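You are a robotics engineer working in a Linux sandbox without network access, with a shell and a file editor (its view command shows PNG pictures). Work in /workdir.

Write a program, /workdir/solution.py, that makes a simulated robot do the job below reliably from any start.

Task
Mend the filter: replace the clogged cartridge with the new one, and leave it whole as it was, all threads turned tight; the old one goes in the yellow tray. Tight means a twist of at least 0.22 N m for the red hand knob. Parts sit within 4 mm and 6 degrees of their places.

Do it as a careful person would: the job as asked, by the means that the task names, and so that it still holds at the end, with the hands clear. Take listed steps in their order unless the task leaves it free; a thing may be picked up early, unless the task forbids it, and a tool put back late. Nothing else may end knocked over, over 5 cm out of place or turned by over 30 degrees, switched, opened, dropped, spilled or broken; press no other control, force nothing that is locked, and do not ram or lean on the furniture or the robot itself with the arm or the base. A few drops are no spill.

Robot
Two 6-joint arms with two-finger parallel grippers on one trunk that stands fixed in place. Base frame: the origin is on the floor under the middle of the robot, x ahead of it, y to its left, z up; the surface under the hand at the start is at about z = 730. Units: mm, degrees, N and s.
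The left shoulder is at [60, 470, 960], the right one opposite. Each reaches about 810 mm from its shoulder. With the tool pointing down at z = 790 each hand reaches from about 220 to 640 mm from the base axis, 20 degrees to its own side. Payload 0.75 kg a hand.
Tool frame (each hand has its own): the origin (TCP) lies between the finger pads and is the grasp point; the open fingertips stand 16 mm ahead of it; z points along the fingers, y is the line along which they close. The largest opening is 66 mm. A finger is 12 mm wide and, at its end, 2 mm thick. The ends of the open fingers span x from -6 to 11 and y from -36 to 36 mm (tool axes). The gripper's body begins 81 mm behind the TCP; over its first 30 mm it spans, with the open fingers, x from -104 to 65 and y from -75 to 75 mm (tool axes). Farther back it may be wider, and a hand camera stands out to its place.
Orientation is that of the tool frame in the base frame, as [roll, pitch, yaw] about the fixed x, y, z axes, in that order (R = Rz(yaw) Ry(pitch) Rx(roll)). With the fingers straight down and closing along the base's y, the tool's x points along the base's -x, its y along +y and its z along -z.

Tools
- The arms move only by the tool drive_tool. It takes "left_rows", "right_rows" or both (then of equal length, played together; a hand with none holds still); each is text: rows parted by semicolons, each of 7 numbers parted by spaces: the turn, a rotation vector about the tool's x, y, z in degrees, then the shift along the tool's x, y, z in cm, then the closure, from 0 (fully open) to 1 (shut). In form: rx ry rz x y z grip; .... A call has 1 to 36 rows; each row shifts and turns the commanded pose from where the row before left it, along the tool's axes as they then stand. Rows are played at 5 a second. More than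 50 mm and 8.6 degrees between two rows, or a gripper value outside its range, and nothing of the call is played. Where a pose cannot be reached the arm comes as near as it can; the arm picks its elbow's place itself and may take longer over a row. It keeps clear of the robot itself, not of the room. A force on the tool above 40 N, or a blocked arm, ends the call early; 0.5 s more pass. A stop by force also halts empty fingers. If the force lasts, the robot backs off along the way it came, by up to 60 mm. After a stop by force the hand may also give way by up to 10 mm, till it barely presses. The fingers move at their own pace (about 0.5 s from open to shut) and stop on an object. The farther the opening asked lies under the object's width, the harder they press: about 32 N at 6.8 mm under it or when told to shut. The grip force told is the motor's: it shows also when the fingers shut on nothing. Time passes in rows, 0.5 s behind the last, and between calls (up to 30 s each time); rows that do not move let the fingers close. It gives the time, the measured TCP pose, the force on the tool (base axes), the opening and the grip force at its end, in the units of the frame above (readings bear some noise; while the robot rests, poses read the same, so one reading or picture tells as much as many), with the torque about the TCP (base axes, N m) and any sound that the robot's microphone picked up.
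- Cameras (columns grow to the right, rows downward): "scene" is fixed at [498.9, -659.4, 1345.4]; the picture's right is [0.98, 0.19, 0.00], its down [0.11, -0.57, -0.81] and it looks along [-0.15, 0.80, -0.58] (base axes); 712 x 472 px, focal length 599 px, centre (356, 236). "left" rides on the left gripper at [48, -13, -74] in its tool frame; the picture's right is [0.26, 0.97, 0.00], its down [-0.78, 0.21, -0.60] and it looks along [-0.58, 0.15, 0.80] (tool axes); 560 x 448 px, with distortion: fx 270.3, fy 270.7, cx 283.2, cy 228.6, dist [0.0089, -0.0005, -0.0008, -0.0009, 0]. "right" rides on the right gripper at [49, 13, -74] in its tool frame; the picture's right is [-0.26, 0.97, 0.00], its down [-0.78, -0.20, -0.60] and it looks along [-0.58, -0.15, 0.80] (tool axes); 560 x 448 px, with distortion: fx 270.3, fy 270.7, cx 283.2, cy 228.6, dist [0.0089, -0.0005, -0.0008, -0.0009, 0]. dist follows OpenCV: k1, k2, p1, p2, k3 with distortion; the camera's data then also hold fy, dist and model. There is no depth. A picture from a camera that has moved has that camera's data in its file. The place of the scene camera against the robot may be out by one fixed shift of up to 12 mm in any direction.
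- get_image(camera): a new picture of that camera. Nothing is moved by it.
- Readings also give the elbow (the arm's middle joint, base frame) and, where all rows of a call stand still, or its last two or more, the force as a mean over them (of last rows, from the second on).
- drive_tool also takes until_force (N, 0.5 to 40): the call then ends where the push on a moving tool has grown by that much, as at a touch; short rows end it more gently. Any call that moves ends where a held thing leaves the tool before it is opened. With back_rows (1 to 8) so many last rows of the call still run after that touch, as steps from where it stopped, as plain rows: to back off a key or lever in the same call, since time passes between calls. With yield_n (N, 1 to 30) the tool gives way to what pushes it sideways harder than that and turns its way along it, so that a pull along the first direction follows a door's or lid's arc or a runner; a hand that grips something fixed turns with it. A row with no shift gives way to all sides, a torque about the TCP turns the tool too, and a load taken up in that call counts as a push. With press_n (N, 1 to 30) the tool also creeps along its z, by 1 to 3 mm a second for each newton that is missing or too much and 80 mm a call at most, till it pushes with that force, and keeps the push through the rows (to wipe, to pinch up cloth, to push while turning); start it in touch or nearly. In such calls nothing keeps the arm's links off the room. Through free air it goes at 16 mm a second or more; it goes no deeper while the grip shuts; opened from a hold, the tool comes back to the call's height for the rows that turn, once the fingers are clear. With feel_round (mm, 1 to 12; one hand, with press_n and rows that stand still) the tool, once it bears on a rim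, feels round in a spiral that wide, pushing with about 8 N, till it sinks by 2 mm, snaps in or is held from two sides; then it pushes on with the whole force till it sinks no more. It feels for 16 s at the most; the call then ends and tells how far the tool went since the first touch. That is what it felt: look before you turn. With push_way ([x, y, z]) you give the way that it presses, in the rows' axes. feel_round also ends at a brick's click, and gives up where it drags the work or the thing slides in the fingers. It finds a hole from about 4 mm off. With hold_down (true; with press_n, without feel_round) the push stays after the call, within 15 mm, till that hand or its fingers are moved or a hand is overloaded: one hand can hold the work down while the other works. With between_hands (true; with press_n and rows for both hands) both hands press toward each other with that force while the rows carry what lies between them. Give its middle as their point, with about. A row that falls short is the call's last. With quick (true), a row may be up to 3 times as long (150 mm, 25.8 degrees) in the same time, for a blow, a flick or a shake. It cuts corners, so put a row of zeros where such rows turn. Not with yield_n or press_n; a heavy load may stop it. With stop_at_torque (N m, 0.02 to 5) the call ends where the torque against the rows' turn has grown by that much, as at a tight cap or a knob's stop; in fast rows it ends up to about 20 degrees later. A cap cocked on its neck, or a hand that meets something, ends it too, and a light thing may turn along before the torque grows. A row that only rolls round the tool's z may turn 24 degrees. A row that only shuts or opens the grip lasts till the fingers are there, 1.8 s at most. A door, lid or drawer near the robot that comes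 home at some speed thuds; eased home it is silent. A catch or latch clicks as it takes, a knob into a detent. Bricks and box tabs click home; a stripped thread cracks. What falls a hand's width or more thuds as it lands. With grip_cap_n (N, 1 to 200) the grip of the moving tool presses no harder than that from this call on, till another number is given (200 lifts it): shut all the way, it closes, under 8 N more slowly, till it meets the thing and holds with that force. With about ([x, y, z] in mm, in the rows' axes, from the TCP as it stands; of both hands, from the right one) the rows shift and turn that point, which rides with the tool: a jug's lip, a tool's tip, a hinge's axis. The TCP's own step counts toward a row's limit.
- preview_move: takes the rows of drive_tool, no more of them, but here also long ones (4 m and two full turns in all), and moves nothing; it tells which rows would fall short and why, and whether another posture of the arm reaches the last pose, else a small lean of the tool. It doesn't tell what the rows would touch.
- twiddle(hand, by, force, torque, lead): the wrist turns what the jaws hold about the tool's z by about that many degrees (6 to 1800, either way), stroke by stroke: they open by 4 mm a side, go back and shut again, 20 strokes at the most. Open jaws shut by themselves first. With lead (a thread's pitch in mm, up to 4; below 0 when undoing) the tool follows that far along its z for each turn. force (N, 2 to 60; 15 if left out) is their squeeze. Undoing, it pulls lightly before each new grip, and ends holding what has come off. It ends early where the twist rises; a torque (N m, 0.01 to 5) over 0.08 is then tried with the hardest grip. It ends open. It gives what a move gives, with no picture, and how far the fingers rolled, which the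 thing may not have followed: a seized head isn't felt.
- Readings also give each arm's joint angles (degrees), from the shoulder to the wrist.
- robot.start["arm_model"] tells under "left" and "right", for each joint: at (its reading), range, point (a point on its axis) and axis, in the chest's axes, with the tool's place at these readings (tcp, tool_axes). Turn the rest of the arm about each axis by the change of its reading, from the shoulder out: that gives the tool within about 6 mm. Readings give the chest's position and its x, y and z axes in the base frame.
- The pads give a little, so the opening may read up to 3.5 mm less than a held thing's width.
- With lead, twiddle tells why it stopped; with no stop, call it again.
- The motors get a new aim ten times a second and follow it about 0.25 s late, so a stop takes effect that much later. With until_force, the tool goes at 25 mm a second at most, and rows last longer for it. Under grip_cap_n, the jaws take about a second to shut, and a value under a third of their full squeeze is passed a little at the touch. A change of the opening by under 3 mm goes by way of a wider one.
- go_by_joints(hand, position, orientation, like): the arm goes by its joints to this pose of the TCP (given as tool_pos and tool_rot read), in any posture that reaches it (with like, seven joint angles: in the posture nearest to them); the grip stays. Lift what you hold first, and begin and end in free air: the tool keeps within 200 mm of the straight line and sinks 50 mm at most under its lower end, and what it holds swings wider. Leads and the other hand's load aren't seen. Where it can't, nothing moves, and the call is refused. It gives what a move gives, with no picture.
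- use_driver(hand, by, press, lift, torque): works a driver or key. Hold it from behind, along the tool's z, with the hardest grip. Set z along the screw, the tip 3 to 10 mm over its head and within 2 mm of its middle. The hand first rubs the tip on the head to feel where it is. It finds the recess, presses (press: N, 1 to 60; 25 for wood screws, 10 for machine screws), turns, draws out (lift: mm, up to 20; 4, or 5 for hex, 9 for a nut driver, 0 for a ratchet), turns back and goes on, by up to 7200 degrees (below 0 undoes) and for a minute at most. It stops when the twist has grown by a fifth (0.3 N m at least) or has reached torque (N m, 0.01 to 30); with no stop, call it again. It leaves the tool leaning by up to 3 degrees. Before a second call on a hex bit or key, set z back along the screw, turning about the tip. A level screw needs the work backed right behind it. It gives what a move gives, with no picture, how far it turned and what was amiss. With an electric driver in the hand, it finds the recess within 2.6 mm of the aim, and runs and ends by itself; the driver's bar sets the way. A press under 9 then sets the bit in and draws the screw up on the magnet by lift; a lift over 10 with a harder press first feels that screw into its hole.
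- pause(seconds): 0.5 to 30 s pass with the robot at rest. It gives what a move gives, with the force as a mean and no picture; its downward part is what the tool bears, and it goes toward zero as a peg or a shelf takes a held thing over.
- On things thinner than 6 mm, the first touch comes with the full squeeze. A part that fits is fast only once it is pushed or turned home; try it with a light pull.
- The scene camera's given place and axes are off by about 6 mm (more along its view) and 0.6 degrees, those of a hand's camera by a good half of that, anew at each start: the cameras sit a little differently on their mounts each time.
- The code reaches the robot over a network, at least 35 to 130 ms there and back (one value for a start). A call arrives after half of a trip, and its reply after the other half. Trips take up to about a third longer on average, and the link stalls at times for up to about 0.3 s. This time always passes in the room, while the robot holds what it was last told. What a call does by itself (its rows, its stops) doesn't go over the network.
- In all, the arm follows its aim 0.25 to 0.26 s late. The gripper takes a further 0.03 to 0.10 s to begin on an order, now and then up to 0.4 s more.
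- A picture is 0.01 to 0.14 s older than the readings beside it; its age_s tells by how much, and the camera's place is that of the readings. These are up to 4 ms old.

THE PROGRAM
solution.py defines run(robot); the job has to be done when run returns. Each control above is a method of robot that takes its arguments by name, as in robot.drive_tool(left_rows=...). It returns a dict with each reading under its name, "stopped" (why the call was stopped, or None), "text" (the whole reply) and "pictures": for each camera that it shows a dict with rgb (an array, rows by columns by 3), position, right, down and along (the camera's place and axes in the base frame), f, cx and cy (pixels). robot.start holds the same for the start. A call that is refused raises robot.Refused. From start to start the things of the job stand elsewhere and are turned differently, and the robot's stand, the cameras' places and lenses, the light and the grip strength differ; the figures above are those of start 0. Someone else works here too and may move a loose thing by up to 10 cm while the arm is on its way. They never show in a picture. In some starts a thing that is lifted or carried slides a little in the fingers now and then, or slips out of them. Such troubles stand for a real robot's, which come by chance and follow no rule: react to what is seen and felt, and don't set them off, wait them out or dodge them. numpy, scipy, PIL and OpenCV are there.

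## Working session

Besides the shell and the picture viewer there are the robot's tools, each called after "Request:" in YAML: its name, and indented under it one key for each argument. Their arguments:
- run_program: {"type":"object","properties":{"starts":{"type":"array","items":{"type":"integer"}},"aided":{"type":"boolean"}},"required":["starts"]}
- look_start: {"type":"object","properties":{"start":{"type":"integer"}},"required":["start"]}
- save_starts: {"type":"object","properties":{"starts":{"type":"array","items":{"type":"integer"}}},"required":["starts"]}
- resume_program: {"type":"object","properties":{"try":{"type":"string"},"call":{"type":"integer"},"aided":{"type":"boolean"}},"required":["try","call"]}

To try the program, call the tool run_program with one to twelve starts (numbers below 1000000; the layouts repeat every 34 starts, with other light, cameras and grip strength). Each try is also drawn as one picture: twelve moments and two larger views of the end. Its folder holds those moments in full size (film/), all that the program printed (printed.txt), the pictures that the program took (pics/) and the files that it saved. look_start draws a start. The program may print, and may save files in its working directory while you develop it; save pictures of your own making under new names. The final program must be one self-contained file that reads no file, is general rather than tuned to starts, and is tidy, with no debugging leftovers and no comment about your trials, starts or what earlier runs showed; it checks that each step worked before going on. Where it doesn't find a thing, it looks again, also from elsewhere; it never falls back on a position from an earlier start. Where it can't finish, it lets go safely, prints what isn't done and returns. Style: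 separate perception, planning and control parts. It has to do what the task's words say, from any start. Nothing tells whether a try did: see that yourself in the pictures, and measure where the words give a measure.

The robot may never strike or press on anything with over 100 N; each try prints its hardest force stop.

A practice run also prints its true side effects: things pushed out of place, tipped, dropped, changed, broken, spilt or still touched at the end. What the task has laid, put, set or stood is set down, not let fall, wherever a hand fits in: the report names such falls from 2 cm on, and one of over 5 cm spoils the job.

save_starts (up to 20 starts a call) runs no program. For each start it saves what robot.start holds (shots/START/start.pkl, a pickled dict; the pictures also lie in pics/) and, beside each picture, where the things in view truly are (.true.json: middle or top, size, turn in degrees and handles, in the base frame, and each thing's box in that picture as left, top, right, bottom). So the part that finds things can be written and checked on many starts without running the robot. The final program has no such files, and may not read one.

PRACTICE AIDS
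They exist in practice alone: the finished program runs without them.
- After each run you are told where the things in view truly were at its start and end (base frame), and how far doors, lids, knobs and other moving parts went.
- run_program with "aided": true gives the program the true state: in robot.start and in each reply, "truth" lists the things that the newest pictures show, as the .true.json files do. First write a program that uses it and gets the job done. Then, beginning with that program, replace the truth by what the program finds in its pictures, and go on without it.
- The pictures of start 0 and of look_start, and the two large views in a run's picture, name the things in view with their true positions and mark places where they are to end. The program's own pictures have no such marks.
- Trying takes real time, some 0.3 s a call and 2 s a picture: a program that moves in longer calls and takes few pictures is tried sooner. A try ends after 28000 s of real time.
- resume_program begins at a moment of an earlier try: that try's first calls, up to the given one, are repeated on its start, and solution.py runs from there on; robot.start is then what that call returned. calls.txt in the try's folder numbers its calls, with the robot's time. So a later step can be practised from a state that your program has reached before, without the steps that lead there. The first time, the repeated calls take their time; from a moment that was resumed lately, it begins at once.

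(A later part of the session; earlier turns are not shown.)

```bash
cd /workdir; wc -l src/*.py; cat src/a_head.py src/e_plan.py src/f_control.py
```

```text
  163 src/a_head.py
  275 src/b_vision.py
  113 src/c_models.py
  390 src/d_scene.py
  335 src/e_plan.py
  224 src/f_control.py
  495 src/g_job.py
 1995 total
"""Replace the clogged cartridge of the dust filter and close the filter again.

All places are given in the kit frame: its origin lies on the floor under the filter's
stud, x points across the board to the wall, y along the board to the tray, z up.
Units are mm, degrees, N and N m.
"""
from collections import namedtuple
from functools import lru_cache
from itertools import chain, product, takewhile

import cv2
import numpy as np
from scipy.linalg import block_diag
from scipy.ndimage import gaussian_filter1d
from scipy.spatial.transform import Rotation

# ======================================================================================
# Geometry
# ======================================================================================

EX, EY, EZ = np.eye(3)
UPSIDE_DOWN = np.diag([-1.0, 1.0, -1.0])
SWIVEL, SHOULDER, ELBOW, FOREARM, WRIST, ROLL = range(6)


def vec(*values):
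    return np.array(values, float)


def norm(v):
    return np.linalg.norm(v, axis=-1)


def unit(v):
    v = np.asarray(v, float)
    return v / (norm(v)[..., None] + 1e-12)


def turn(rotvec):
    return Rotation.from_rotvec(np.asarray(rotvec, float), degrees=True).as_matrix()


def rotvec(matrix):
    return Rotation.from_matrix(matrix).as_rotvec(degrees=True)


def turn_onto(a, b):
    """The smallest rotation that takes direction a to direction b."""
    axis = np.cross(a, b)
    return turn(unit(axis) * np.degrees(np.arctan2(norm(axis), np.dot(a, b))))


def level(angle):
    """The level unit vector at this angle from x."""
    return vec(np.cos(np.radians(angle)), np.sin(np.radians(angle)), 0)


def bearing(v):
    return float(np.degrees(np.arctan2(v[1], v[0])))


def wrapped(angle, period=360):
    return (angle + period / 2) % period - period / 2


def angle_between(a, b):
    return float(np.degrees(np.arctan2(norm(np.cross(a, b)), np.dot(a, b))))


class Pose:
    """A rigid transform; `a @ b` chains two of them, `a(points)` maps points."""

    def __init__(self, p=(0, 0, 0), R=None):
        self.p = np.array(p, float)
        self.R = np.eye(3) if R is None else np.array(R, float)

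    def __matmul__(self, other):
        return Pose(self.p + self.R @ other.p, self.R @ other.R)

    def __call__(self, points):
        return np.asarray(points, float) @ self.R.T + self.p

    @property
    def axis(self):
        return self.R[:, 2]

    def inverse(self):
        return Pose(-self.R.T @ self.p, self.R.T)

    def shifted(self, step):
        return Pose(self.p + step, self.R)

    def nudged(self, twist):
        """Turned about its own origin by twist[:3] and shifted by twist[3:]."""
        return Pose(self.p + twist[3:6], turn(twist[:3]) @ self.R)

    def spun(self, angle):
        """Turned about its own z."""
        return Pose(self.p, self.R @ turn(angle * EZ))

    def twist_to(self, other):
        return np.r_[rotvec(other.R @ self.R.T), other.p - self.p]


class Kinematics:
    """One arm's six joints, from the robot's own arm model, in the base frame.

    On either arm the last joint's angle is counted so that it grows as a screw is undone.
    """

    def __init__(self, start, side):
        model = start["arm_model"][side]
        chest = Pose(start["chest position"], np.array(start["chest axes"]).T)
        tool_axes = Rotation.from_matrix(np.array(model["tool_axes"]).T).as_matrix()
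        self.tool = chest @ Pose(model["tcp"], tool_axes)
        self.joints = [i for i, (lo, hi) in enumerate(model["range"]) if hi > lo]
        axes = unit(np.array(model["axis"])[self.joints] @ chest.R.T)
        self.signs = np.r_[np.ones(ROLL), -np.sign(axes[ROLL] @ self.tool.axis)]
        self.axes = axes * self.signs[:, None]
        self.rest = self.angles(model["at"])
        self.limits = np.sort(np.array(model["range"], float)[self.joints] * self.signs[:, None])
        self.points = chest(model["point"])[self.joints]
        self.shoulder = self.points[SHOULDER]

    def angles(self, readings):
        return np.array(readings, float)[self.joints] * self.signs

    def chain(self, q):
        """The tool's pose, and each joint's axis and a point on it."""
        R, t, axes, points = np.eye(3), np.zeros(3), [], []
        for Q, axis, point in zip(turn(self.axes * (q - self.rest)[:, None]), self.axes, self.points):
            axes.append(R @ axis)
            points.append(R @ point + t)
            R, t = R @ Q, t + R @ (point - Q @ point)
        return Pose(t, R) @ self.tool, np.array(axes), np.array(points)

    def forward(self, q):
        return self.chain(q)[0]

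    def velocities(self, q, point=(0, 0, 0)):
        """The tool's turn and the shift of a point in its frame for one degree of each joint."""
        pose, axes, points = self.chain(q)
        return pose, np.vstack([axes.T, np.radians(np.cross(axes, pose(point) - points)).T])

    def inverse(self, goal, q):
        """The joint angles near q that come closest to the goal, and by how much they miss it."""
        weight, q = vec(4, 4, 4, 1, 1, 1), q.copy()
        pose, J = self.velocities(q)
        q[ROLL] += rotvec(goal.R @ (turn_onto(pose.axis, goal.axis) @ pose.R).T) @ J[:3, ROLL]
        for _ in range(40):
            pose, J = self.velocities(q)
            error, J = pose.twist_to(goal) * weight, J * weight[:, None]
            step = np.linalg.solve(J.T @ J + np.eye(6) * (0.01 + 0.01 * norm(error)), J.T @ error)
            q, before = q + step * min(1, 15 / (abs(step).max() + 1e-9)), q
            q[:ROLL] = np.clip(q[:ROLL], *self.limits[:ROLL].T)
            if abs(q - before).max() < 2e-3:
                break
        if q[WRIST] < 0:
            q[FOREARM:] = wrapped(q[FOREARM] + 180), -q[WRIST], q[ROLL] + 180
        q[ROLL] = wrapped(q[ROLL])
        return q, float(norm(error))


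# ======================================================================================
# Planning: grasps, free places and routes
# ======================================================================================

WRIST_LENGTH = 200.0                    # from the wrist's centre to the grasp point
EASY_REACH, FULL_REACH = 555.0, 602.0   # from the shoulder to the wrist's centre
EASY_ROLL, FULL_ROLL = 158.0, 171.0     # of the last joint, either way
OVER_STUD = STUD_TOP + 14               # a part's foot at this height is clear of the stud

# A tool pose, the part's pose in the tool frame, and how far the fingers are open.
Plan = namedtuple("Plan", "cost pose hold opening", defaults=(None, FULL_OPENING))


@lru_cache
def hand_points(opening):
    """Points on the outside of the hand, in the tool frame."""
    points = []
    for side in (-1, 1):
        for back in range(0, 91, 15):
            far, near = finger_corners(side, opening, back)
            points += [far, near, (far[0], near[1], far[2]), (near[0], far[1], far[2])]
    points += [(x, y, z) for x in (-27, 2, 32) for y in np.linspace(-75, 75, 7) for z in (-81, -105)]
    points += [(x, y, z) for x in np.linspace(-104, 65, 8) for y in (-28, 0, 28) for z in (-75, -130)]
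    points += [(x, y, -62) for x in (35, 65) for y in (-30, 0, 30)]
    points += [50 * level(angle) - back * EZ for angle in range(0, 360, 45) for back in (150, 200, 245)]
    return np.array(points, float)


def outline_points(part):
    ring = np.array([level(angle) for angle in range(0, 360, 30)] + [np.zeros(3)])
    return np.vstack([radius * ring + z * EZ for radius, height in part.bulk for z in (0, height / 2, height)])


def clearance(scene, points, without=None):
    """The least distance from the points to the wall, the bench and the things on it."""
    nipples = scene.pot @ Pose((0, NIPPLE_END, NIPPLE_Z), turn(90 * EX))
    drums = [(scene.pot, 82, PLATE[2]), (scene.pot, *POT_BODY), (scene.pot, 5, STUD_TOP), (nipples, 9, 2 * NIPPLE_END)]
    drums += [(part.pose, *size) for part in scene.parts if part is not without and part.pose is not None for size in part.bulk]
    gaps = [WALL_X - points[..., 0], points[..., 2] - scene.floor(points) + 3, (points - scene.stand)[..., ::2].max(-1)]
    for pose, radius, height in drums:
        local = pose.inverse()(points)
        gaps.append(np.maximum(norm(local[..., :2]) - radius, abs(local[..., 2] - height / 2) - height / 2))
    local = scene.tray.inverse()(points)
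    gaps.append(np.maximum(abs((abs(local[..., :2]) - TRAY[:2]).max(-1) + 2) - 2, local[..., 2] - TRAY[2]))
    return float(np.min(gaps))


def hold_for(part, lean, grip=None):
    """How an upright part sits in a tool that leans by this much toward where its camera faces."""
    return Pose((grip or part.grip) * EZ, turn(-lean * EY) @ UPSIDE_DOWN).inverse()


def hover_height(part, upright=True):
    """How far above its grasp the fingertips are well over a part."""
    return 30 + (part.height - part.grip if upright else part.radius)


def raised(pose, height):
    """The tool pose moved up in the plane between its fingers."""
    closing = pose.R[:, 1]
    return pose.shifted(height * unit(EZ - closing[2] * closing))


def aligned(pose, hold, place, step=0):
    """The tool pose, turned least from this one, at which a part with this hold is at the place.

    The part's spin about its axis is free, or free by multiples of `step`.
    """
    R = turn_onto(pose.R @ hold.axis, place.axis) @ pose.R
    if step:
        R = turn(place.axis * wrapped(rotvec(place.R @ (R @ hold.R).T) @ place.axis, step)) @ R
    return Pose(place.p - R @ hold.p, R)


def wrist_distance(arm, pose):
    """How far the wrist's centre is from the shoulder."""
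    return norm(arm.in_base(pose)(-WRIST_LENGTH * EZ) - arm.kinematics.shoulder)


def to_shoulder(arm, point):
    """The level way from a point to the arm's shoulder."""
    return (arm.kinematics.shoulder - arm.kit(point)) * (1, 1, 0)


def slanted(scene, arm, part, place, pivot):
    """The place as the hand has to treat it.

    The knob is turned with the hand upright. On the stud that can be just out of reach, and the
    hand leans outward by a few degrees, about the point at height `pivot` on the knob's axis.
    """
    if part is not scene.knob or not scene.over_stud(place):
        return place
    highest = Pose(scene.on_stud(part.seat + part.grip + hover_height(part)).p, UPSIDE_DOWN)
    lean = np.clip(np.degrees((wrist_distance(arm, highest) - FULL_REACH + 1.5) / WRIST_LENGTH), 0, 8)
    tip = turn(lean * np.cross(EZ, unit(to_shoulder(arm, place.p))))
    return Pose(place(pivot * EZ), tip @ place.R) @ Pose(-pivot * EZ)


def grasp_place(scene, arm, part):
    return slanted(scene, arm, part, part.pose, part.grip)


def cheapest(plans):
    return min(filter(None, plans), key=lambda plan: plan.cost, default=None)


def plan_reach(scene, arm, part, place, hold, rise, step=10, narrow=False):
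    """The easiest tool pose with a part, held like this, at the place and `rise` above it; or None.

    The part may be spun about its axis by multiples of `step`. In a narrow place the fingers
    open only a little and may come close to other things.
    """
    opening, least_room = (part.width + 11, 0) if narrow else (FULL_OPENING, 6)
    rated, drop = [], 6 if part and arm.part is part else 0     # a deep hold brings the fingertips down first
    for spin in range(0, 360, step):
        pose = place.spun(spin) @ hold.inverse()
        reach = max(wrist_distance(arm, pose), wrist_distance(arm, raised(pose, rise)))
        if reach < FULL_REACH and pose.axis[2] < -0.2:
            room = clearance(scene, raised(pose, drop)(hand_points(opening)), part)
            if room > least_room:
                flat_view, askew = max(0, 0.6 + pose.R[2] @ arm.camera.mount.axis), abs(pose.R[2, 1])
                cost = 0.02 * reach + max(0, reach - EASY_REACH) + 3 * max(0, 25 - room) + 40 * flat_view + 100 * askew
                rated.append(Plan(cost, pose, hold, opening))
    best = None
    for plan in sorted(rated, key=lambda entry: entry.cost):
        if best and plan.cost > best.cost:
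            break
        q, miss = arm.solve(plan.pose)
        inside = (abs(q - arm.kinematics.limits.T) > 7).all() and abs(q[ROLL]) < EASY_ROLL
        if miss < 1 and inside and q[WRIST] > 15 and abs(q[FOREARM]) < 100:
            extra = 0.015 * abs(q[ROLL] - arm.joints[ROLL]) + max(0, 35 - q[WRIST])
            best = cheapest([best, plan._replace(cost=plan.cost + extra)])
    return best


def plan_grasp(scene, arm, part):
    """The grasp on an upright part with which it can be fitted, or None."""
    if not part.upright:
        return None
    rise = max(hover_height(part), (OVER_STUD - part.seat) * part.fitted)
    return plan_reach(scene, arm, part, grasp_place(scene, arm, part), hold_for(part, part.lean), rise, part.step or 10)


def plan_view(scene, arm, target, unlike=None):
    """A tool pose from which the camera sees a point clear of the fingers and of the pot, or None.

    unlike: a place from which the point has been seen already.
    """
    sight, plans = arm.camera.mount(vec(0, -70, 310)), []
    for lean, spin in product((-20, 0, 20), range(0, 360, 30)):
        place, hold = Pose(target).spun(spin), Pose(sight, UPSIDE_DOWN @ turn(lean * EY))
        eye = (place @ hold.inverse())(arm.camera.mount.p)
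        if unlike is None or angle_between(eye - target, unlike - target) > 25:
            plan = plan_reach(scene, arm, None, place, hold, 0, 360)
            hidden = behind_cylinder(target[None], eye, scene.pot.p, POT_BODY[0] + 15, STUD_TOP - 20)[0]
            plans.append(plan and plan._replace(cost=plan.cost + 100 * hidden))
    return cheapest(plans)


def can_stand(hold):
    """Whether a part that is held like this can be stood on its foot."""
    return hold.axis[2] < -0.3 and hold.inverse()(hand_points(FULL_OPENING))[:, 2].min() > -2


def squared(pose):
    """The pose spun about its axis until its y is level."""
    across = unit(np.cross(EZ, pose.axis) + 1e-3 * EY)
    return Pose(pose.p, np.column_stack([np.cross(across, pose.axis), across, pose.axis]))


def possible_holds(part):
    """The ways to hold a loose part, each with a cost; the most useful for standing it up come first."""
    tilt, holds = angle_between(part.pose.axis, EZ), []
    grips = [part.grip]
    if not part.upright:
        grips.append(part.height - part.grip if part.reversible else (part.head.low + part.head.high) / 2)
    for lean, grip, back in product((part.lean, *range(-170, 181, 10)), grips, (0, 6, 11)):
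        if abs(abs(lean) - tilt) < 65:
            hold = hold_for(part, lean, grip).shifted(back * EZ)
            cost = abs(lean - part.lean) if part.upright else abs(abs(lean) - tilt / 2)
            holds.append((cost + 5 * back + 100 * (not can_stand(hold)) + 0.3 * (part.grip - grip), hold))
    return sorted(holds, key=lambda entry: entry[0])


def plan_any_grasp(scene, arm, part):
< truncated lines 358-413 >
...taker, [part.lean]), (arm, [part.lean]), (taker, [-40, 40])):
            place = free_spot(scene, part, [(arm, [arm.hold]), (user, [hold_for(part, lean) for lean in leans])])
            if place:
                return place
    own = arm.hold.spun(bearing(arm.hold.R[1]) - 90)
    for tilt, _ in part.rests[1:]:
        if abs(angle_between(own.axis, -EZ) - tilt) < 65:
            holds = [hold_for(part, lean * max(tilt - 45, 25)).shifted(6 * EZ) for lean in (-1, 1)]
            place = free_spot(scene, part, [(arm, [own]), (arm, holds)], tilt=tilt)
            if place:
                return place
    return None


def within_reach(arm, pose):
    """The pose, drawn in toward the shoulder as far as needed."""
    inward = unit(to_shoulder(arm, pose.p))
    for _ in range(3):
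        pose = pose.shifted(inward * max(0, wrist_distance(arm, pose) - FULL_REACH + 1))
    return pose


def route(scene, arm, goal):
    """Joint angles that lead to the goal, over everything in the way; a held part is kept low as far as it can be."""
    points = hand_points(round(arm.width))
    if arm.part:
        points = np.vstack([points, arm.hold(outline_points(arm.part))])
    start, end = arm.pose, arm.solve(goal)[0]
    needed = min(20, *(clearance(scene, pose(points), arm.part) - 3 for pose in (start, goal)))

    def corner(share, z, back=0):
        q = arm.joints + share * (end - arm.joints)
        pose = arm.pose_at(q)
        return arm.solve(within_reach(arm, pose.shifted((-back, 0, z - pose.p[2]))), q)[0]

    def room(path):
        return clearance(scene, np.array([arm.pose_at(q)(points) for q in path]), arm.part)

    def free_until(shares, z):
        return [shares[0], *takewhile(lambda share: room([corner(share, z)]) >= needed + 5, shares[1:])][-1]

    first, last, shares = start.p[2], goal.p[2], np.linspace(0, 1, 21)
    spans = [(0, 1)]
    if arm.part:
        spans.insert(0, (free_until(shares, first) if first < last + 25 else 0,
                         free_until(shares[::-1], last) if last < first + 25 else 1))
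    ways = ([corner(rise, first), corner(rise, z, back), corner(sink, z, back), corner(sink, last)]
            for (rise, sink), back, z in product(spans, (0, 70), np.arange(max(first, last), 1130, 20)) if rise < sink)
    best = None
    for corners in chain([[]] if arm.part is None or abs(last - first) < 25 else [], ways, [[]]):
        path = joint_path(arm, [arm.joints, *corners, end])
        if room(path) >= needed:
            return path
        if best is None or room(path) > best[0]:
            best = room(path), path
    if best[0] < min(needed, 5) - 3:
        raise Trouble("there is no free way for the arm")
    return best[1]


def eased(count):
    """The shares of a way that is gone in about `count` rows, slowly at both ends."""
    pace = np.ones(count) if count < 2 else np.r_[0.4, np.ones(count - 1), 0.45, 0.2]
    return np.cumsum(pace) / pace.sum()


def joint_path(arm, corners, speed=36):
    """Joint angles that lead through the corners, leaving out those that lie close to the next or the first."""
    def apart(a, b):
        return abs(a - b).max() > 0.7

    inner = [a for a, b in zip(corners[1:], corners[2:]) if apart(a, b) and apart(a, corners[0])]
    path = []
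    for a, b in zip([corners[0], *inner], [*inner, corners[-1]]):
        J = arm.kinematics.velocities((a + b) / 2)[1]
        count = int(max(norm(J[3:] @ (b - a)) / speed, norm(J[:3] @ (b - a)) / 7.5)) + 1
        path += [a + share * (b - a) for share in eased(count)]
    return path


def straight_path(arm, goal, speed):
    """Joint angles along the straight line to a pose, `speed` mm a row."""
    start, path, q = arm.pose, [], arm.joints
    twist = start.twist_to(goal)
    for share in eased(int(max(norm(twist[3:]) / speed, norm(twist[:3]) / 6)) + 1):
        q = arm.solve(start.nudged(twist * share), q)[0]
        path.append(q)
    return path


def with_roll(arm, pose, roll):
    """The tool pose spun so that the last joint stands at this angle."""
    return pose.spun(arm.solve(pose)[0][ROLL] - roll)


# ======================================================================================
# Control: one arm
# ======================================================================================

JOINT_SAG = vec(0, -0.9, 0.2, 0, -0.2, 0)             # how far a joint at rest trails its aim
JOINT_SLACK = vec(0.1, 1.05, 0.36, 0.1, 0.17, 0.15)   # how much farther when it has to move
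JOINT_DOUBT, TOOL_DOUBT = spread(1.5, 2, 3, 3.5, 3.5, 3.5), 6.0
KIT_DOUBT = spread(0.4, 0.4, 0.4, 15, 15, 2)
FIRM_GRIP, LIGHT_GRIP = 32, 14          # a light grip lets the turning knob wobble, so the pot is not rocked
SQUEEZE = 11                            # the firm grip needs an opening this far under a part's width


class Slipped(Trouble):
    """The held part has left the fingers."""


class Arm:
    """Moves one hand to poses in the kit frame.

    Each joint's reading is off by a fixed angle, and the hand beyond that by a slowly changing
    turn and shift; every picture of the hand's camera refines both. Sag and friction are
    learnt and made up joint by joint.
    """

    def __init__(self, robot, side, scene):
        self.robot, self.side, self.scene = robot, side, scene
        self.kinematics = Kinematics(robot.start, side)
        self.sag, self.slack = JOINT_SAG.copy(), JOINT_SLACK.copy()
        self.opening = FULL_OPENING
        self.part = self.hold = None
        self._take(robot.start)
        self.place_kit(Pose())
        self.aim = self.looked_from = self.joints
        self.camera = HandCamera(self.read.inverse() @ Picture(robot.start["pictures"][side]).told)

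    def place_kit(self, kit):
        """Takes the kit frame to be roughly at this pose in the base frame."""
        shifts = self.kinematics.velocities(self.joints)[1][3:] / TOOL_DOUBT
        self.kit, self.offsets, self.error = kit, np.zeros(6), np.zeros(6)
        self.covariance = block_diag(np.linalg.inv(np.linalg.inv(JOINT_DOUBT) + shifts.T @ shifts), KIT_DOUBT)

    def _take(self, reply):
        def reading(name):
            return np.array(reply[f"{self.side}_{name}"], float)

        self.read = Pose(reading("tool_pos"), Rotation.from_euler("xyz", reading("tool_rot"), degrees=True).as_matrix())
        self.joints, _ = self.kinematics.inverse(self.read, self.kinematics.angles(reading("joint angles")))
        self.width, self.force, self.torque = float(reading("width")), reading("force"), reading("torque")

    def pose_at(self, q):
        """The tool's true pose in the kit frame at these readings."""
        return (self.kit.inverse() @ self.kinematics.forward(q + self.offsets)).nudged(self.error)

    def in_base(self, pose):
        return self.kit @ pose.nudged(-self.error)

    @property
    def pose(self):
        return self.pose_at(self.joints)

    @property
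    def held_pose(self):
        return self.pose @ self.hold

    @property
    def twist(self):
        """The torque that the held thing sets against being screwed in."""
        return float(-self.torque @ self.read.axis)

    def solve(self, pose, seed=None):
        """The joint angles for a pose and their miss; given a seed, the last joint stays on its side."""
        q, miss = self.kinematics.inverse(self.in_base(pose), (self.joints if seed is None else seed) + self.offsets)
        q -= self.offsets
        if seed is not None:
            q[ROLL] = seed[ROLL] + wrapped(q[ROLL] - seed[ROLL])
        q[ROLL] = np.clip(q[ROLL], -FULL_ROLL, FULL_ROLL)
        return q, miss

    def _play(self, steps, grip=FIRM_GRIP, **options):
        """Plays rows, each a turn and a shift in mm along the tool's axes; tells whether they all ran."""
        closure = 1 - self.opening / FULL_OPENING
        for first in range(0, len(steps), 36):
            rows = "; ".join(" ".join(f"{value:.4f}" for value in (*step[:3], *(step[3:] / 10), closure))
                             for step in steps[first:first + 36])
            reply = self.robot.drive_tool(**{f"{self.side}_rows": rows}, grip_cap_n=grip, **options)
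            self._take(reply)
            if reply["stopped"]:
                self.aim = self.joints
            elif "out of reach" in reply["text"]:
                self.aim = self.joints + self.sag
            if self.part and (self.width < self.opening + 3 or "left the tool" in reply["text"]):
                part, self.part = self.part, None
                if not part.fitted:
                    part.pose, part.fallen = self.pose @ self.hold, True
                raise Slipped(f"the {part.name} slipped out of the fingers")
            if reply["stopped"]:
                return False
        return True

    def _steps(self, aims):
        """The rows that lead through the joint aims."""
        steps = []
        for aim in aims:
            a, b = self.kinematics.forward(self.aim), self.kinematics.forward(aim)
            twist = a.twist_to(b)
            count = int(max(norm(twist[3:]) / 48, norm(twist[:3]) / 8.4)) + 1
            poses = [a.nudged(twist * k / count) for k in range(count + 1)]
            steps += [np.r_[rotvec(c.R.T @ d.R), c.R.T @ (d.p - c.p)] for c, d in zip(poses, poses[1:])]
            self.aim = aim
        return steps

    def follow(self, path, free=True, **options):
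        """Drives through a list of joint angles. A free move ends with the joints eased off."""
        start, reached, way, aims = self.joints, self.joints, np.zeros(6), []
        for q in path:
            moves = abs(q - reached) > 0.04
            way, reached = np.where(moves, np.sign(q - reached), way), np.where(moves, q, reached)
            aims.append(np.where(way != 0, reached + self.sag + way * self.slack, self.aim))
        aims += [aims[-1]] * 2 + [aims[-1] - way * self.slack] * free
        done = self._play(self._steps(aims), **options)
        if done and free:
            miss, far = (self.joints - reached) * abs(way), abs(reached - start) > 3
            self.sag = self.sag - np.where(far, 0.7, 0.45) * miss
            change = -np.where(far, 0.1, 0.2) * way * np.clip(miss, -0.6, 0.6)
            self.slack = np.clip(self.slack + change, 0.3 * JOINT_SLACK, 2.5 * JOINT_SLACK)
        return done

    def ease_off(self):
        """Ends any push or pull."""
        self._play(self._steps([self.joints + self.sag]))

    def travel(self, goal):
        if not self.follow(route(self.scene, self, goal)):
            raise Trouble("the arm was stopped on its way")

    def move(self, goal, speed=20, **options):
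        return self.follow(straight_path(self, goal, speed), **options)

    def descend(self, goal, speed, **options):
        """Moves down to a pose from straight above it."""
        above = raised(goal, self.pose.p[2] - goal.p[2])
        if norm(above.p - self.pose.p) > 4:
            self.move(above)
        self.move(goal, speed, **options)

    def settle(self, goal, point=(0, 0, 0), across=0.8, height=2.5):
        """Closes in on a nearby pose; the last millimetres of a point of the tool are left to the wrist."""
        for _ in range(6):
            off, q = goal(point) - self.pose(point), self.joints.copy()
            if norm(off[:2]) > 3 or abs(off[2]) > height or norm(self.pose.twist_to(goal)[:3]) > 1.2:
                q = self.solve(goal, q)[0]
            elif norm(off[:2]) > across:
                q[FOREARM:ROLL] += np.linalg.solve(self.kinematics.velocities(q, point)[1][3:5, FOREARM:ROLL], off[:2])
            else:
                break
            self.follow([q])

    def lifted(self, height, q=None):
        """The joint angles with the hand lifted by the shoulder alone, which keeps its aim best."""
        q = (self.joints if q is None else q).copy()
        q[SHOULDER] += height / self.kinematics.velocities(q)[1][5, SHOULDER]
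        return q

    def above(self, goal, height):
        return self.pose_at(self.lifted(height, self.solve(goal, self.joints)[0]))

    def lift(self, height, **options):
        count = int(abs(height) / 4) + 1
        return self.follow([self.lifted(height * (k + 1) / count) for k in range(count)], **options)

    def roll_to(self, angle, speed=23, **options):
        """Turns the last joint alone, `speed` degrees a row."""
        way = angle - self.aim[ROLL]
        count = int(abs(way) / speed) + 1
        self.aim = np.r_[self.aim[:ROLL], angle]
        return self._play([vec(0, 0, -way / count, 0, 0, 0)] * count + [np.zeros(6)], **options)

    def open(self, width=FULL_OPENING):
        if self.part:
            self.part.pose, self.part.fallen = self.held_pose, False
        self.part, self.opening = None, width
        if abs(self.width - width) > 1:
            self._play([np.zeros(6)] * 2)

    def grip(self, part):
        """Shuts the fingers on a part that lies between them; tells whether they met it."""
        self.opening = part.width - SQUEEZE
        self._play([np.zeros(6)] * 3)
        if abs(self.width - part.width) > 5:
            return False
        hold = self.pose.inverse() @ part.pose
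        pivot = hold.inverse().p * EZ
        centred = Pose(hold(pivot) * (1, 0, 1), turn_onto(hold.axis, unit(hold.axis * (1, 0, 1))) @ hold.R)
        self.part, self.hold = part, centred @ Pose(-pivot)
        return True

    def look(self, data=None):
        """Takes a picture, and corrects by it the poses of the hand, the pot and the held part."""
        picture = self.camera.prepare(data or self.robot.get_image(camera=self.side)["pictures"][self.side], self.width)
        if self.part:
            self.hold = self.camera.measure_hold(picture, self.part, self.hold) or self.hold
        moved = abs(self.joints - self.looked_from)
        drift = min(norm(moved[:ROLL]) / 20 + moved[ROLL] / 400, 3)
        covariance = self.covariance + spread(*[0] * 6, *[0.06 + 0.3 * drift] * 3, *[0.2 + 1.0 * drift] * 3)
        effect = np.hstack([self.kinematics.velocities(self.joints + self.offsets)[1], np.eye(6)])
        prior = Estimate(self.pose, effect @ covariance @ effect.T)
        pot = Estimate(self.scene.pot, spread(0.01, 0.01, 1.5, 0.8, 0.8, 0.01))
        (tool, pot), (board, plate) = self.camera.locate(picture, prior, pot)
        picture.located = board.count + plate.count >= 28 and board.share > 0.35
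        picture.board, picture.plate = board, plate
        if picture.located:
            gain = covariance @ effect.T @ np.linalg.inv(prior.covariance)
            self.offsets = self.offsets + gain[:6] @ prior.pose.twist_to(tool.pose)
            self.error = self.error + self.pose.twist_to(tool.pose)
            self.covariance = covariance - gain @ (prior.covariance - tool.covariance) @ gain.T
            self.looked_from = self.joints
            if plate.count >= 12:
                self.scene.move_pot(pot.pose)
        picture.camera = self.pose @ self.camera.mount
        if picture.located:
            self.camera.balance(picture)
        return picture
```

```bash
cd /workdir; cat src/g_job.py
```

```text
# ======================================================================================
# Control: the job
# ======================================================================================

STAND_EDGE = vec(185, 0, 860)           # the upper front edge of the robot's base plate, base frame
PARKING = vec(300, 420, 1030)           # of the left hand, base frame
THREAD_LENGTH, LEAD_IN = 8.0, 3.0
PULL = 15.0                             # a lift that pulls with about as many N at what stays put
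TIGHT, TIGHT_ENOUGH = 0.30, 0.25         # the twist aimed at, and the least that is accepted
STROKE_START, STROKE_END = 150.0, 165.0
RETRIES = 4
SURVEY = [vec(x, y, BOARD_Z) for y in (-220, -380, -60, 100, 260, 400) for x in (-80, 110)]
SEEK = [np.zeros(3)] * 2 + [level(angle) for angle in (0, 120, 240, 60, 180, 300)]


class Job:
    """The steps of the repair. The near arm works at the pot; the other one passes cartridges on."""

    def __init__(self, robot):
        self.robot, self.scene = robot, Scene()
        self.arms = [Arm(robot, side, self.scene) for side in ("left", "right")]
        self.near, self.parked = None, []
        self.handled = None                 # the part that was last reached for

    # ---- looking ---------------------------------------------------------------------

    def find_kit(self):
        data = self.robot.start["pictures"]
        for shift in (vec(-30, 0, 30), vec(0, 40, 0), vec(0, -80, 0)):
            pictures = self.locate_hands(data)
            if all(picture.located for picture in pictures):
                break
            for arm in self.arms:
                arm.move(arm.pose.shifted(shift))
            data = {name: self.robot.get_image(camera=name)["pictures"][name] for name in ("left", "right", "scene")}
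        else:
            raise Trouble("the kit's board is not to be seen")
        origin = self.arms[0].kit.p - np.mean([arm.error[3:] for arm in self.arms], axis=0) * (1, 1, 0)
        for arm in self.arms:
            arm.kit, arm.error = Pose(origin), arm.error + np.r_[0, 0, 0, origin - arm.kit.p]
        self.scene.stand = STAND_EDGE - origin
        self.near = min(self.arms, key=lambda arm: norm(to_shoulder(arm, self.scene.pot.p)) + 20 * (arm.side == "left"))
        self.scene.find_tray(pictures[0])
        self.search(self.scene.new, pictures[1])

    def locate_hands(self, data):
        pictures = [arm.camera.prepare(data[arm.side], arm.width) for arm in self.arms]
        origin = locate_kit(pictures + [Picture(data["scene"])])
        for arm in self.arms:
            arm.place_kit(Pose(origin))
        return [arm.look(data[arm.side]) for arm in self.arms]

    def view(self, target, unlike=None):
        """A picture of a point from above, by the empty hand that has it easiest; or None."""
        plans = {arm: plan_view(self.scene, arm, target, unlike) for arm in self.arms if arm.part is None}
        able = [arm for arm, plan in plans.items() if plan]
        if not able:
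            return None
        arm = min(able, key=lambda arm: plans[arm].cost + 15 * (arm in self.parked))
        self.use(arm)
        arm.travel(plans[arm].pose)
        return arm.look()

    def search(self, part, picture):
        """Finds a part that may be anywhere: in this picture or in others, from where it was last outward."""
        scene = self.scene
        last = part.middle if part.pose else SURVEY[0]
        below = scene.on_stud(part.seat + part.grip).p if part.pose and scene.over_stud(part.pose) else vec(*last[:2], BOARD_Z)
        targets = [below, *sorted([*SURVEY, scene.on_stud(STUD_TOP).p], key=lambda target: norm((target - last)[:2]))]
        for picture in filter(None, chain([picture], map(self.view, targets))):
            if part.fitted and scene.find(picture, part):
                return
            guesses = scene.sightings(picture, part)
            for _ in range(2):
                second = guesses and self.view(part.middle_at(guesses[0]), picture.camera.p)
                if not second:
                    break
                further = scene.sightings(second, part)
                if scene.confirm(picture, second, part, guesses + further):
                    return
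                picture, guesses = second, further
        raise Trouble(f"the {part.name} is not to be seen")

    def locate(self, part, picture):
        """Finds a part; tells whether the picture showed it where it was expected."""
        expected = self.scene.find(picture, part)
        if not expected:
            self.search(part, picture)
        return expected

    # ---- handling --------------------------------------------------------------------

    def park(self, arm):
        if arm not in self.parked:
            place = arm.kit.inverse()(PARKING * (1, 1 if arm.side == "left" else -1, 1))
            arm.travel(with_roll(arm, Pose(place, UPSIDE_DOWN), arm.joints[ROLL]))
            self.parked.append(arm)

    def use(self, arm):
        """Clears the bench for this arm."""
        self.park(self.arms[arm is self.arms[0]])
        self.parked = [other for other in self.parked if other is not arm]

    def pick(self, arm, part, plan):
        """Grips a part; tells whether it was still where the plan has it."""
        self.use(arm)
        self.handled = part
        arm.open(plan.opening)
        expected = part.pose
        arm.travel(raised(plan.pose, hover_height(part, part.upright)))
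        if not self.locate(part, arm.look()):
            return False
        if norm(part.pose.p - expected.p) > 15 or angle_between(part.pose.axis, expected.axis) > 15:
            return False
        arm.descend(aligned(plan.pose, plan.hold, grasp_place(self.scene, arm, part), part.step), 12)
        self.scene.follow(arm.look(), part)
        self.close_on(arm, part, plan.hold)
        return True

    def close_on(self, arm, part, hold):
        goal = aligned(arm.pose, hold, grasp_place(self.scene, arm, part), part.step)
        if norm((goal.p - arm.pose.p) * (1, 1, 0.5)) > 12:
            raise Trouble(f"the fingers did not get round the {part.name}")
        arm.settle(goal, across=1.5 if part.fitted else 2)
        if not arm.grip(part):
            raise Trouble(f"the fingers missed the {part.name}")

    def hover(self, arm, place):
        """Brings the held part over a place; gives the picture from there."""
        rise = hover_height(arm.part)
        plans = (plan_reach(self.scene, arm, arm.part, place, arm.hold, rise, narrow=narrow) for narrow in (False, True))
        plan = next(filter(None, plans), None)
        if plan is None:
            raise Trouble(f"the place for the {arm.part.name} is out of reach")
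        arm.travel(raised(plan.pose, rise))
        return arm.look()

    def set_down(self, arm, place):
        """Puts the part that hovers over a place down on it; gives the picture after letting go."""
        part = arm.part
        arm.descend(aligned(arm.pose, arm.hold, place).shifted(-5 * EZ), 9, free=False)
        if arm.held_pose.p[2] > place.p[2] + 3:
            arm.lift(-min(arm.held_pose.p[2] - place.p[2] + 4, 10), free=False)
        if arm.held_pose.p[2] > place.p[2] + 10:
            raise Trouble(f"something is in the way of the {part.name}")
        self.release(arm)
        part.pose = Pose((*part.pose.p[:2], place.p[2]), part.pose.R)
        picture = arm.look()
        self.locate(part, picture)
        if place.axis[2] > 0.9 and not part.upright:
            raise Trouble(f"the {part.name} does not stand where it was put")
        return picture

    def put(self, arm, place):
        if place is None:
            raise Trouble(f"there is no free place for the {arm.part.name}")
        self.hover(arm, place)
        self.set_down(arm, place)

    def stand_aside(self, arm, takers=(), spared=()):
        """Stands the held part on a free place, from which the takers can grasp it too."""
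        part = arm.part
        users = [(arm, [arm.hold])] + [(taker, [hold_for(part, part.lean)]) for taker in takers]
        self.put(arm, free_spot(self.scene, part, users, spared) or free_spot(self.scene, part, users[:1]))

    def release(self, arm):
        """Opens the fingers and lifts them off the part."""
        height = hover_height(arm.part, arm.held_pose.axis[2] > 0.9) + 3 if arm.part else 40
        arm.open()
        arm.move(within_reach(arm, raised(arm.pose, height)))

    def lift_off(self, arm):
        """Lifts the held part clear of what it stands on, or of the stud."""
        part = arm.part
        on_stud = norm((part.middle_at(arm.held_pose) - self.scene.pot.p)[:2]) < POT_BODY[0] + 5
        height = self.scene.on_stud(OVER_STUD).p[2] - arm.held_pose.p[2] if on_stud else 30
        goal = arm.pose.shifted(max(height, 0) * EZ)
        arm.move(goal, 14, free=not on_stud)
        if arm.pose.p[2] < goal.p[2] - 8:
            arm.move(goal.shifted(8 * EZ))
        if arm.pose.p[2] < goal.p[2] - 10:
            raise Trouble(f"the {part.name} does not come up")
        part.fitted = False

    def pass_on(self, part, taker):
        """Takes a loose part one step toward standing upright where the taker can grasp it."""
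        arm = next((arm for arm in self.arms if arm.part is part), None)
        if arm is None:
            plans = {arm: plan_any_grasp(self.scene, arm, part) for arm in self.arms}
            if not any(plans.values()):
                raise Trouble(f"the {part.name} is out of reach")
            arm = min(filter(plans.get, self.arms), key=lambda arm: plans[arm].cost)
            if not self.pick(arm, part, plans[arm]):
                return
            self.lift_off(arm)
        turned = part.end_for_end(arm.hold)
        place = None if part is self.scene.old and turned.axis[2] < arm.hold.axis[2] else better_rest(self.scene, arm, taker)
        if place is None and part.reversible:
            arm.hold = turned
            place = better_rest(self.scene, arm, taker)
        self.put(arm, place)

    def fetch(self, part, arm):
        """Ends with the part lifted in this arm's fingers, held so that it can be fitted."""
        for _ in range(8):
            if arm.part is part and angle_between(arm.hold.axis, hold_for(part, part.lean).axis) < 12:
                return
            plan = None if any(other.part is part for other in self.arms) else plan_grasp(self.scene, arm, part)
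            if plan is None and part.fitted:
                raise Trouble(f"the {part.name} is out of reach")
            if plan is None:
                self.pass_on(part, arm)
            elif self.pick(arm, part, plan):
                if part.fitted and part is self.scene.knob:
                    self.unscrew(arm)
                self.lift_off(arm)
        raise Trouble(f"the {part.name} could not be picked up")

    # ---- the stud --------------------------------------------------------------------

    def bring_over_stud(self, arm):
        part, scene = arm.part, self.scene
        for _ in range(3):
            over = slanted(scene, arm, part, scene.on_stud(OVER_STUD), part.bore)
            plan = plan_reach(scene, arm, part, Pose(scene.on_stud(part.seat).p, over.R), arm.hold, OVER_STUD - part.seat)
            if plan is None:
                raise Trouble("the stud is out of reach")
            pose = with_roll(arm, plan.pose, STROKE_END) if part is scene.knob else plan.pose
            arm.travel(aligned(pose, arm.hold, over))
            scene.find_pot(arm.look())
            if norm(scene.on_stud(OVER_STUD).p - over.p) < 10:
                return
        raise Trouble("the pot does not stay in its place")

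    def thread_on(self, arm, offset, across):
        """Lowers the held part on the stud's tip, aiming off by `offset`; gives how far it has sunk over it."""
        part, scene = arm.part, self.scene
        entry = (STUD_TOP - part.bore) * EZ

        def ready(stud):
            place = slanted(scene, arm, part, stud.shifted(entry + offset), part.bore)
            return arm.above(aligned(arm.pose, arm.hold, place), 5)

        if abs(arm.held_pose.p[2] - BOARD_Z - entry[2] - 5) > 3:
            arm.move(ready(scene.on_stud(0)), 12)
        arm.settle(ready(scene.find_stud(arm.look())), arm.hold(part.bore * EZ), across)
        arm.lift(BOARD_Z + entry[2] - 8 - arm.held_pose.p[2], free=False)
        return BOARD_Z + entry[2] - arm.held_pose.p[2]

    def draw_off(self, arm):
        """Lifts the held part just over the stud's tip."""
        arm.lift(BOARD_Z + STUD_TOP - arm.part.bore + 5 - arm.held_pose.p[2])

    def fit(self, part):
        """Puts the cartridge or the hood over the stud and down on its seat."""
        arm, scene = self.near, self.scene
        if part.fitted and not part.fallen and abs(scene.rise(part)) < 3:
            return
        self.fetch(part, arm)
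        self.bring_over_stud(arm)
        for offset in SEEK:
            if self.thread_on(arm, 3 * offset, 1.2) > 3.5:
                break
            self.draw_off(arm)
        else:
            raise Trouble(f"the {part.name} does not go over the stud")
        for lean in (0, 2, -2):
            seat = scene.on_stud(part.seat - 4)
            arm.move(aligned(arm.pose, arm.hold, Pose(seat.p, turn(lean * arm.pose.R[:, 1]))), 10, free=False)
            if scene.rise(part, arm.held_pose) < 4:
                break
            arm.lift(10)
            arm.look()
        else:
            raise Trouble(f"the {part.name} does not go down on its seat")
        part.fitted = True
        self.release(arm)
        picture = arm.look()
        if not scene.find(picture, part) or not part.fitted or abs(scene.rise(part)) > 3:
            raise Trouble(f"the {part.name} does not sit right")
        scene.find_stud(picture)

    # ---- the knob's thread -----------------------------------------------------------

    def regrip(self, arm, roll):
        """Lets go of the knob on its stud, turns the hand to about this roll and grips again.

        Gives the twist that the empty hand reads after that turn: the friction of its joint.
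        """
        knob = self.scene.knob
        hold = hold_for(knob, 0)
        arm.open(52)
        arm.roll_to(arm.solve(aligned(with_roll(arm, arm.pose, roll), hold, knob.pose, knob.step))[0][ROLL])
        friction = arm.twist
        if not self.scene.find(arm.look(), knob) or not knob.fitted:
            raise Trouble("the knob is not to be seen on its stud")
        self.close_on(arm, knob, hold)
        return friction

    def comes_free(self, arm):
        """Pulls lightly at the knob."""
        before = self.scene.rise(arm.part, arm.held_pose)
        arm.lift(PULL, free=False)
        if self.scene.rise(arm.part, arm.held_pose) > min(before, THREAD_LENGTH) + PULL / 3:
            return True
        arm.ease_off()
        return False

    def unscrew(self, arm):
        knob = self.scene.knob
        for _ in range(14):
            if arm.joints[ROLL] > 0:
                self.regrip(arm, -STROKE_START)
            arm.roll_to(STROKE_END)
            if self.scene.rise(knob, arm.held_pose) > THREAD_LENGTH - 3 and self.comes_free(arm):
                return
        raise Trouble("the knob does not come off")

    def start_thread(self, arm):
        """Sets the held knob on the stud and gives it its first turn."""
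        self.bring_over_stud(arm)
        least = 0
        for offset in SEEK:
            sunk = self.thread_on(arm, 1.8 * offset, 0.7)
            least = min(least, sunk)
            if least + 1.3 < sunk < LEAD_IN + 2.5:
                arm.roll_to(-STROKE_END, grip=LIGHT_GRIP)
                if not self.comes_free(arm):
                    arm.part.fitted = True
                    return
            self.draw_off(arm)
            arm.roll_to(STROKE_END)
        self.lift_off(arm)
        self.stand_aside(arm)
        raise Trouble("the knob does not take the thread")

    def tighten(self, arm, friction):
        """Turns the seated knob on in small steps; tells whether it has become tight."""
        twists = [0.0]
        while len(twists) < 25 and arm.aim[ROLL] > 2 - FULL_ROLL:
            arm.roll_to(arm.aim[ROLL] - 2)
            twists.append(arm.twist - friction)
            if np.mean(twists[-2:]) > TIGHT or (len(twists) > 4 and max(twists) < 0.12):
                break
        means = np.convolve(twists, np.full(3, 1 / 3))
        return np.mean(twists[-2:]) > TIGHT or (len(twists) == 25 and means.max() > TIGHT_ENOUGH)

    def run_down(self, arm):
        """Turns the knob down its thread, stroke by stroke, and then tight."""
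        frictions, rises = [], []
        for _ in range(16):
            frictions.append(-self.regrip(arm, STROKE_START))
            rises.append(self.scene.rise(self.scene.knob))
            if len(rises) > 3 and rises[-1] > max(3, rises[-4] - 1):
                self.unscrew(arm)
                self.lift_off(arm)
                raise Trouble("the knob does not run down its thread")
            free = arm.roll_to(-STROKE_END, 23 if rises[-1] > 2.3 else 5, grip=LIGHT_GRIP, stop_at_torque=0.1)
            if not free and rises[-1] < 3 and self.tighten(arm, np.clip(np.mean(frictions), 0, 0.15)):
                return
        raise Trouble("the knob does not get tight")

    # ---- the steps -------------------------------------------------------------------

    def stand_up_new(self):
        """Stands a toppled new cartridge up while the mat is still clear, if it can be reached now."""
        new = self.scene.new
        for _ in range(5):
            if any(arm.part is new or (not new.upright and plan_any_grasp(self.scene, arm, new)) for arm in self.arms):
                self.pass_on(new, self.near)

    def spare_places(self, part):
        """The places that have to stay free when this part is put aside."""
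        scene, spared = self.scene, []
        if part is not scene.old and (self.near is not self.arms[0] or not plan_grasp(scene, self.near, scene.new)):
            users = [(arm, [hold_for(scene.old, scene.old.lean)]) for arm in self.arms]
            spared.append((scene.old, free_spot(scene, scene.old, users)))
        if part is scene.knob:
            spared.append((scene.hood, free_spot(scene, scene.hood, [(self.near, [hold_for(scene.hood, scene.hood.lean)])], spared)))
        return spared

    def take_off(self, part, takers=()):
        if part.fitted or part.fallen or self.near.part is part:
            self.fetch(part, self.near)
            self.stand_aside(self.near, takers, self.spare_places(part))

    def discard_old(self):
        old, scene, left = self.scene.old, self.scene, self.arms[0]
        if self.near is not left and (old.fitted or self.near.part is old):
            self.take_off(old, [left])
        again, old.fallen = old.fallen and plan_any_grasp(scene, left, old), False
        if again or left.part is old or not in_tray(old.middle, scene.tray, 15):
            self.fetch(old, left)
            for _ in range(3):
                place = Pose((*scene.tray.p[:2], TRAY_FLOOR))
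                scene.find_tray(self.hover(left, place))
                if in_tray(place.p, scene.tray, old.radius + 15):
                    break
            scene.find_tray(self.set_down(left, place))
        if not in_tray(old.middle, scene.tray, 15):
            raise Trouble("the old cartridge is not in the tray")

    def screw_on_knob(self):
        arm, scene, knob = self.near, self.scene, self.scene.knob
        if knob.fitted:
            plan = plan_grasp(scene, arm, knob)
            if plan is None or not self.pick(arm, knob, plan):
                raise Trouble("the knob could not be gripped")
            if self.comes_free(arm):
                self.lift_off(arm)
        if not knob.fitted:
            self.fetch(knob, arm)
            self.start_thread(arm)
        self.run_down(arm)
        self.release(arm)
        if not scene.find(arm.look(), knob) or not knob.fitted or scene.rise(knob) > 3:
            raise Trouble("the knob does not sit on the hood")

    def clear_hands(self):
        """Ends with both hands far from the things, if it can be with one camera on the filter."""
        if not self.view(self.scene.on_stud(STUD_TOP).p):
            for arm in self.arms:
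                self.park(arm)

    def steps(self):
        scene = self.scene
        return [
            ("find the kit", self.find_kit),
            ("stand up the new cartridge", self.stand_up_new),
            ("take off the knob", lambda: self.take_off(scene.knob)),
            ("take off the hood", lambda: self.take_off(scene.hood)),
            ("put the old cartridge in the tray", self.discard_old),
            ("fit the new cartridge", lambda: self.fit(scene.new)),
            ("fit the hood", lambda: self.fit(scene.hood)),
            ("screw on the knob", self.screw_on_knob),
            ("clear the hands", self.clear_hands),
        ]

    # ---- when a step fails -----------------------------------------------------------

    def come_clear(self):
        """Ends all pushing, and lifts the hands, with any loose part in them, clear of the things."""
        for arm in self.arms:
            if arm not in self.parked:
                arm.ease_off()
                if arm.part and not arm.part.fitted:
                    self.lift_off(arm)
                else:
                    self.release(arm)

    def recover(self):
        """Gets ready to try a step again."""
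        if self.near is None:
            return
        self.come_clear()
        for arm in [arm for arm in self.arms if arm not in self.parked][:1]:
            picture = arm.look()
            self.scene.find_pot(picture)
            if self.handled and arm.part is None:
                self.locate(self.handled, picture)

    def give_up(self):
        """Stands down what is held and clears the hands, as far as that works."""
        actions = [self.come_clear]
        actions += [lambda arm=arm: arm.part and self.stand_aside(arm) for arm in self.arms]
        actions += [lambda arm=arm: arm.part and self.lower_and_let_go(arm) for arm in self.arms]
        for action in [*actions, self.clear_hands] if self.near else []:
            attempt(self.robot, "letting go", action)

    def lower_and_let_go(self, arm):
        """Lowers the held part on whatever is under it and lets go."""
        arm.move(arm.pose.shifted((BENCH_Z - arm.held_pose.p[2]) * EZ), 5, until_force=12)
        self.release(arm)


def attempt(robot, name, *actions):
    """Does the actions one after another; tells whether they all worked."""
    try:
        for action in actions:
            action()
    except (Trouble, robot.Refused) as trouble:
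        print(f"{name}: {trouble}")
        return False
    return True


def run(robot):
    job = Job(robot)
    steps = job.steps()
    for index, (name, step) in enumerate(steps):
        if not (attempt(robot, name, step) or any(attempt(robot, name, job.recover, step) for _ in range(RETRIES))):
            job.give_up()
            print("Not done:", "; ".join(name for name, _ in steps[index:]))
            return
    print("The filter is mended and the old cartridge is in the tray.")
```

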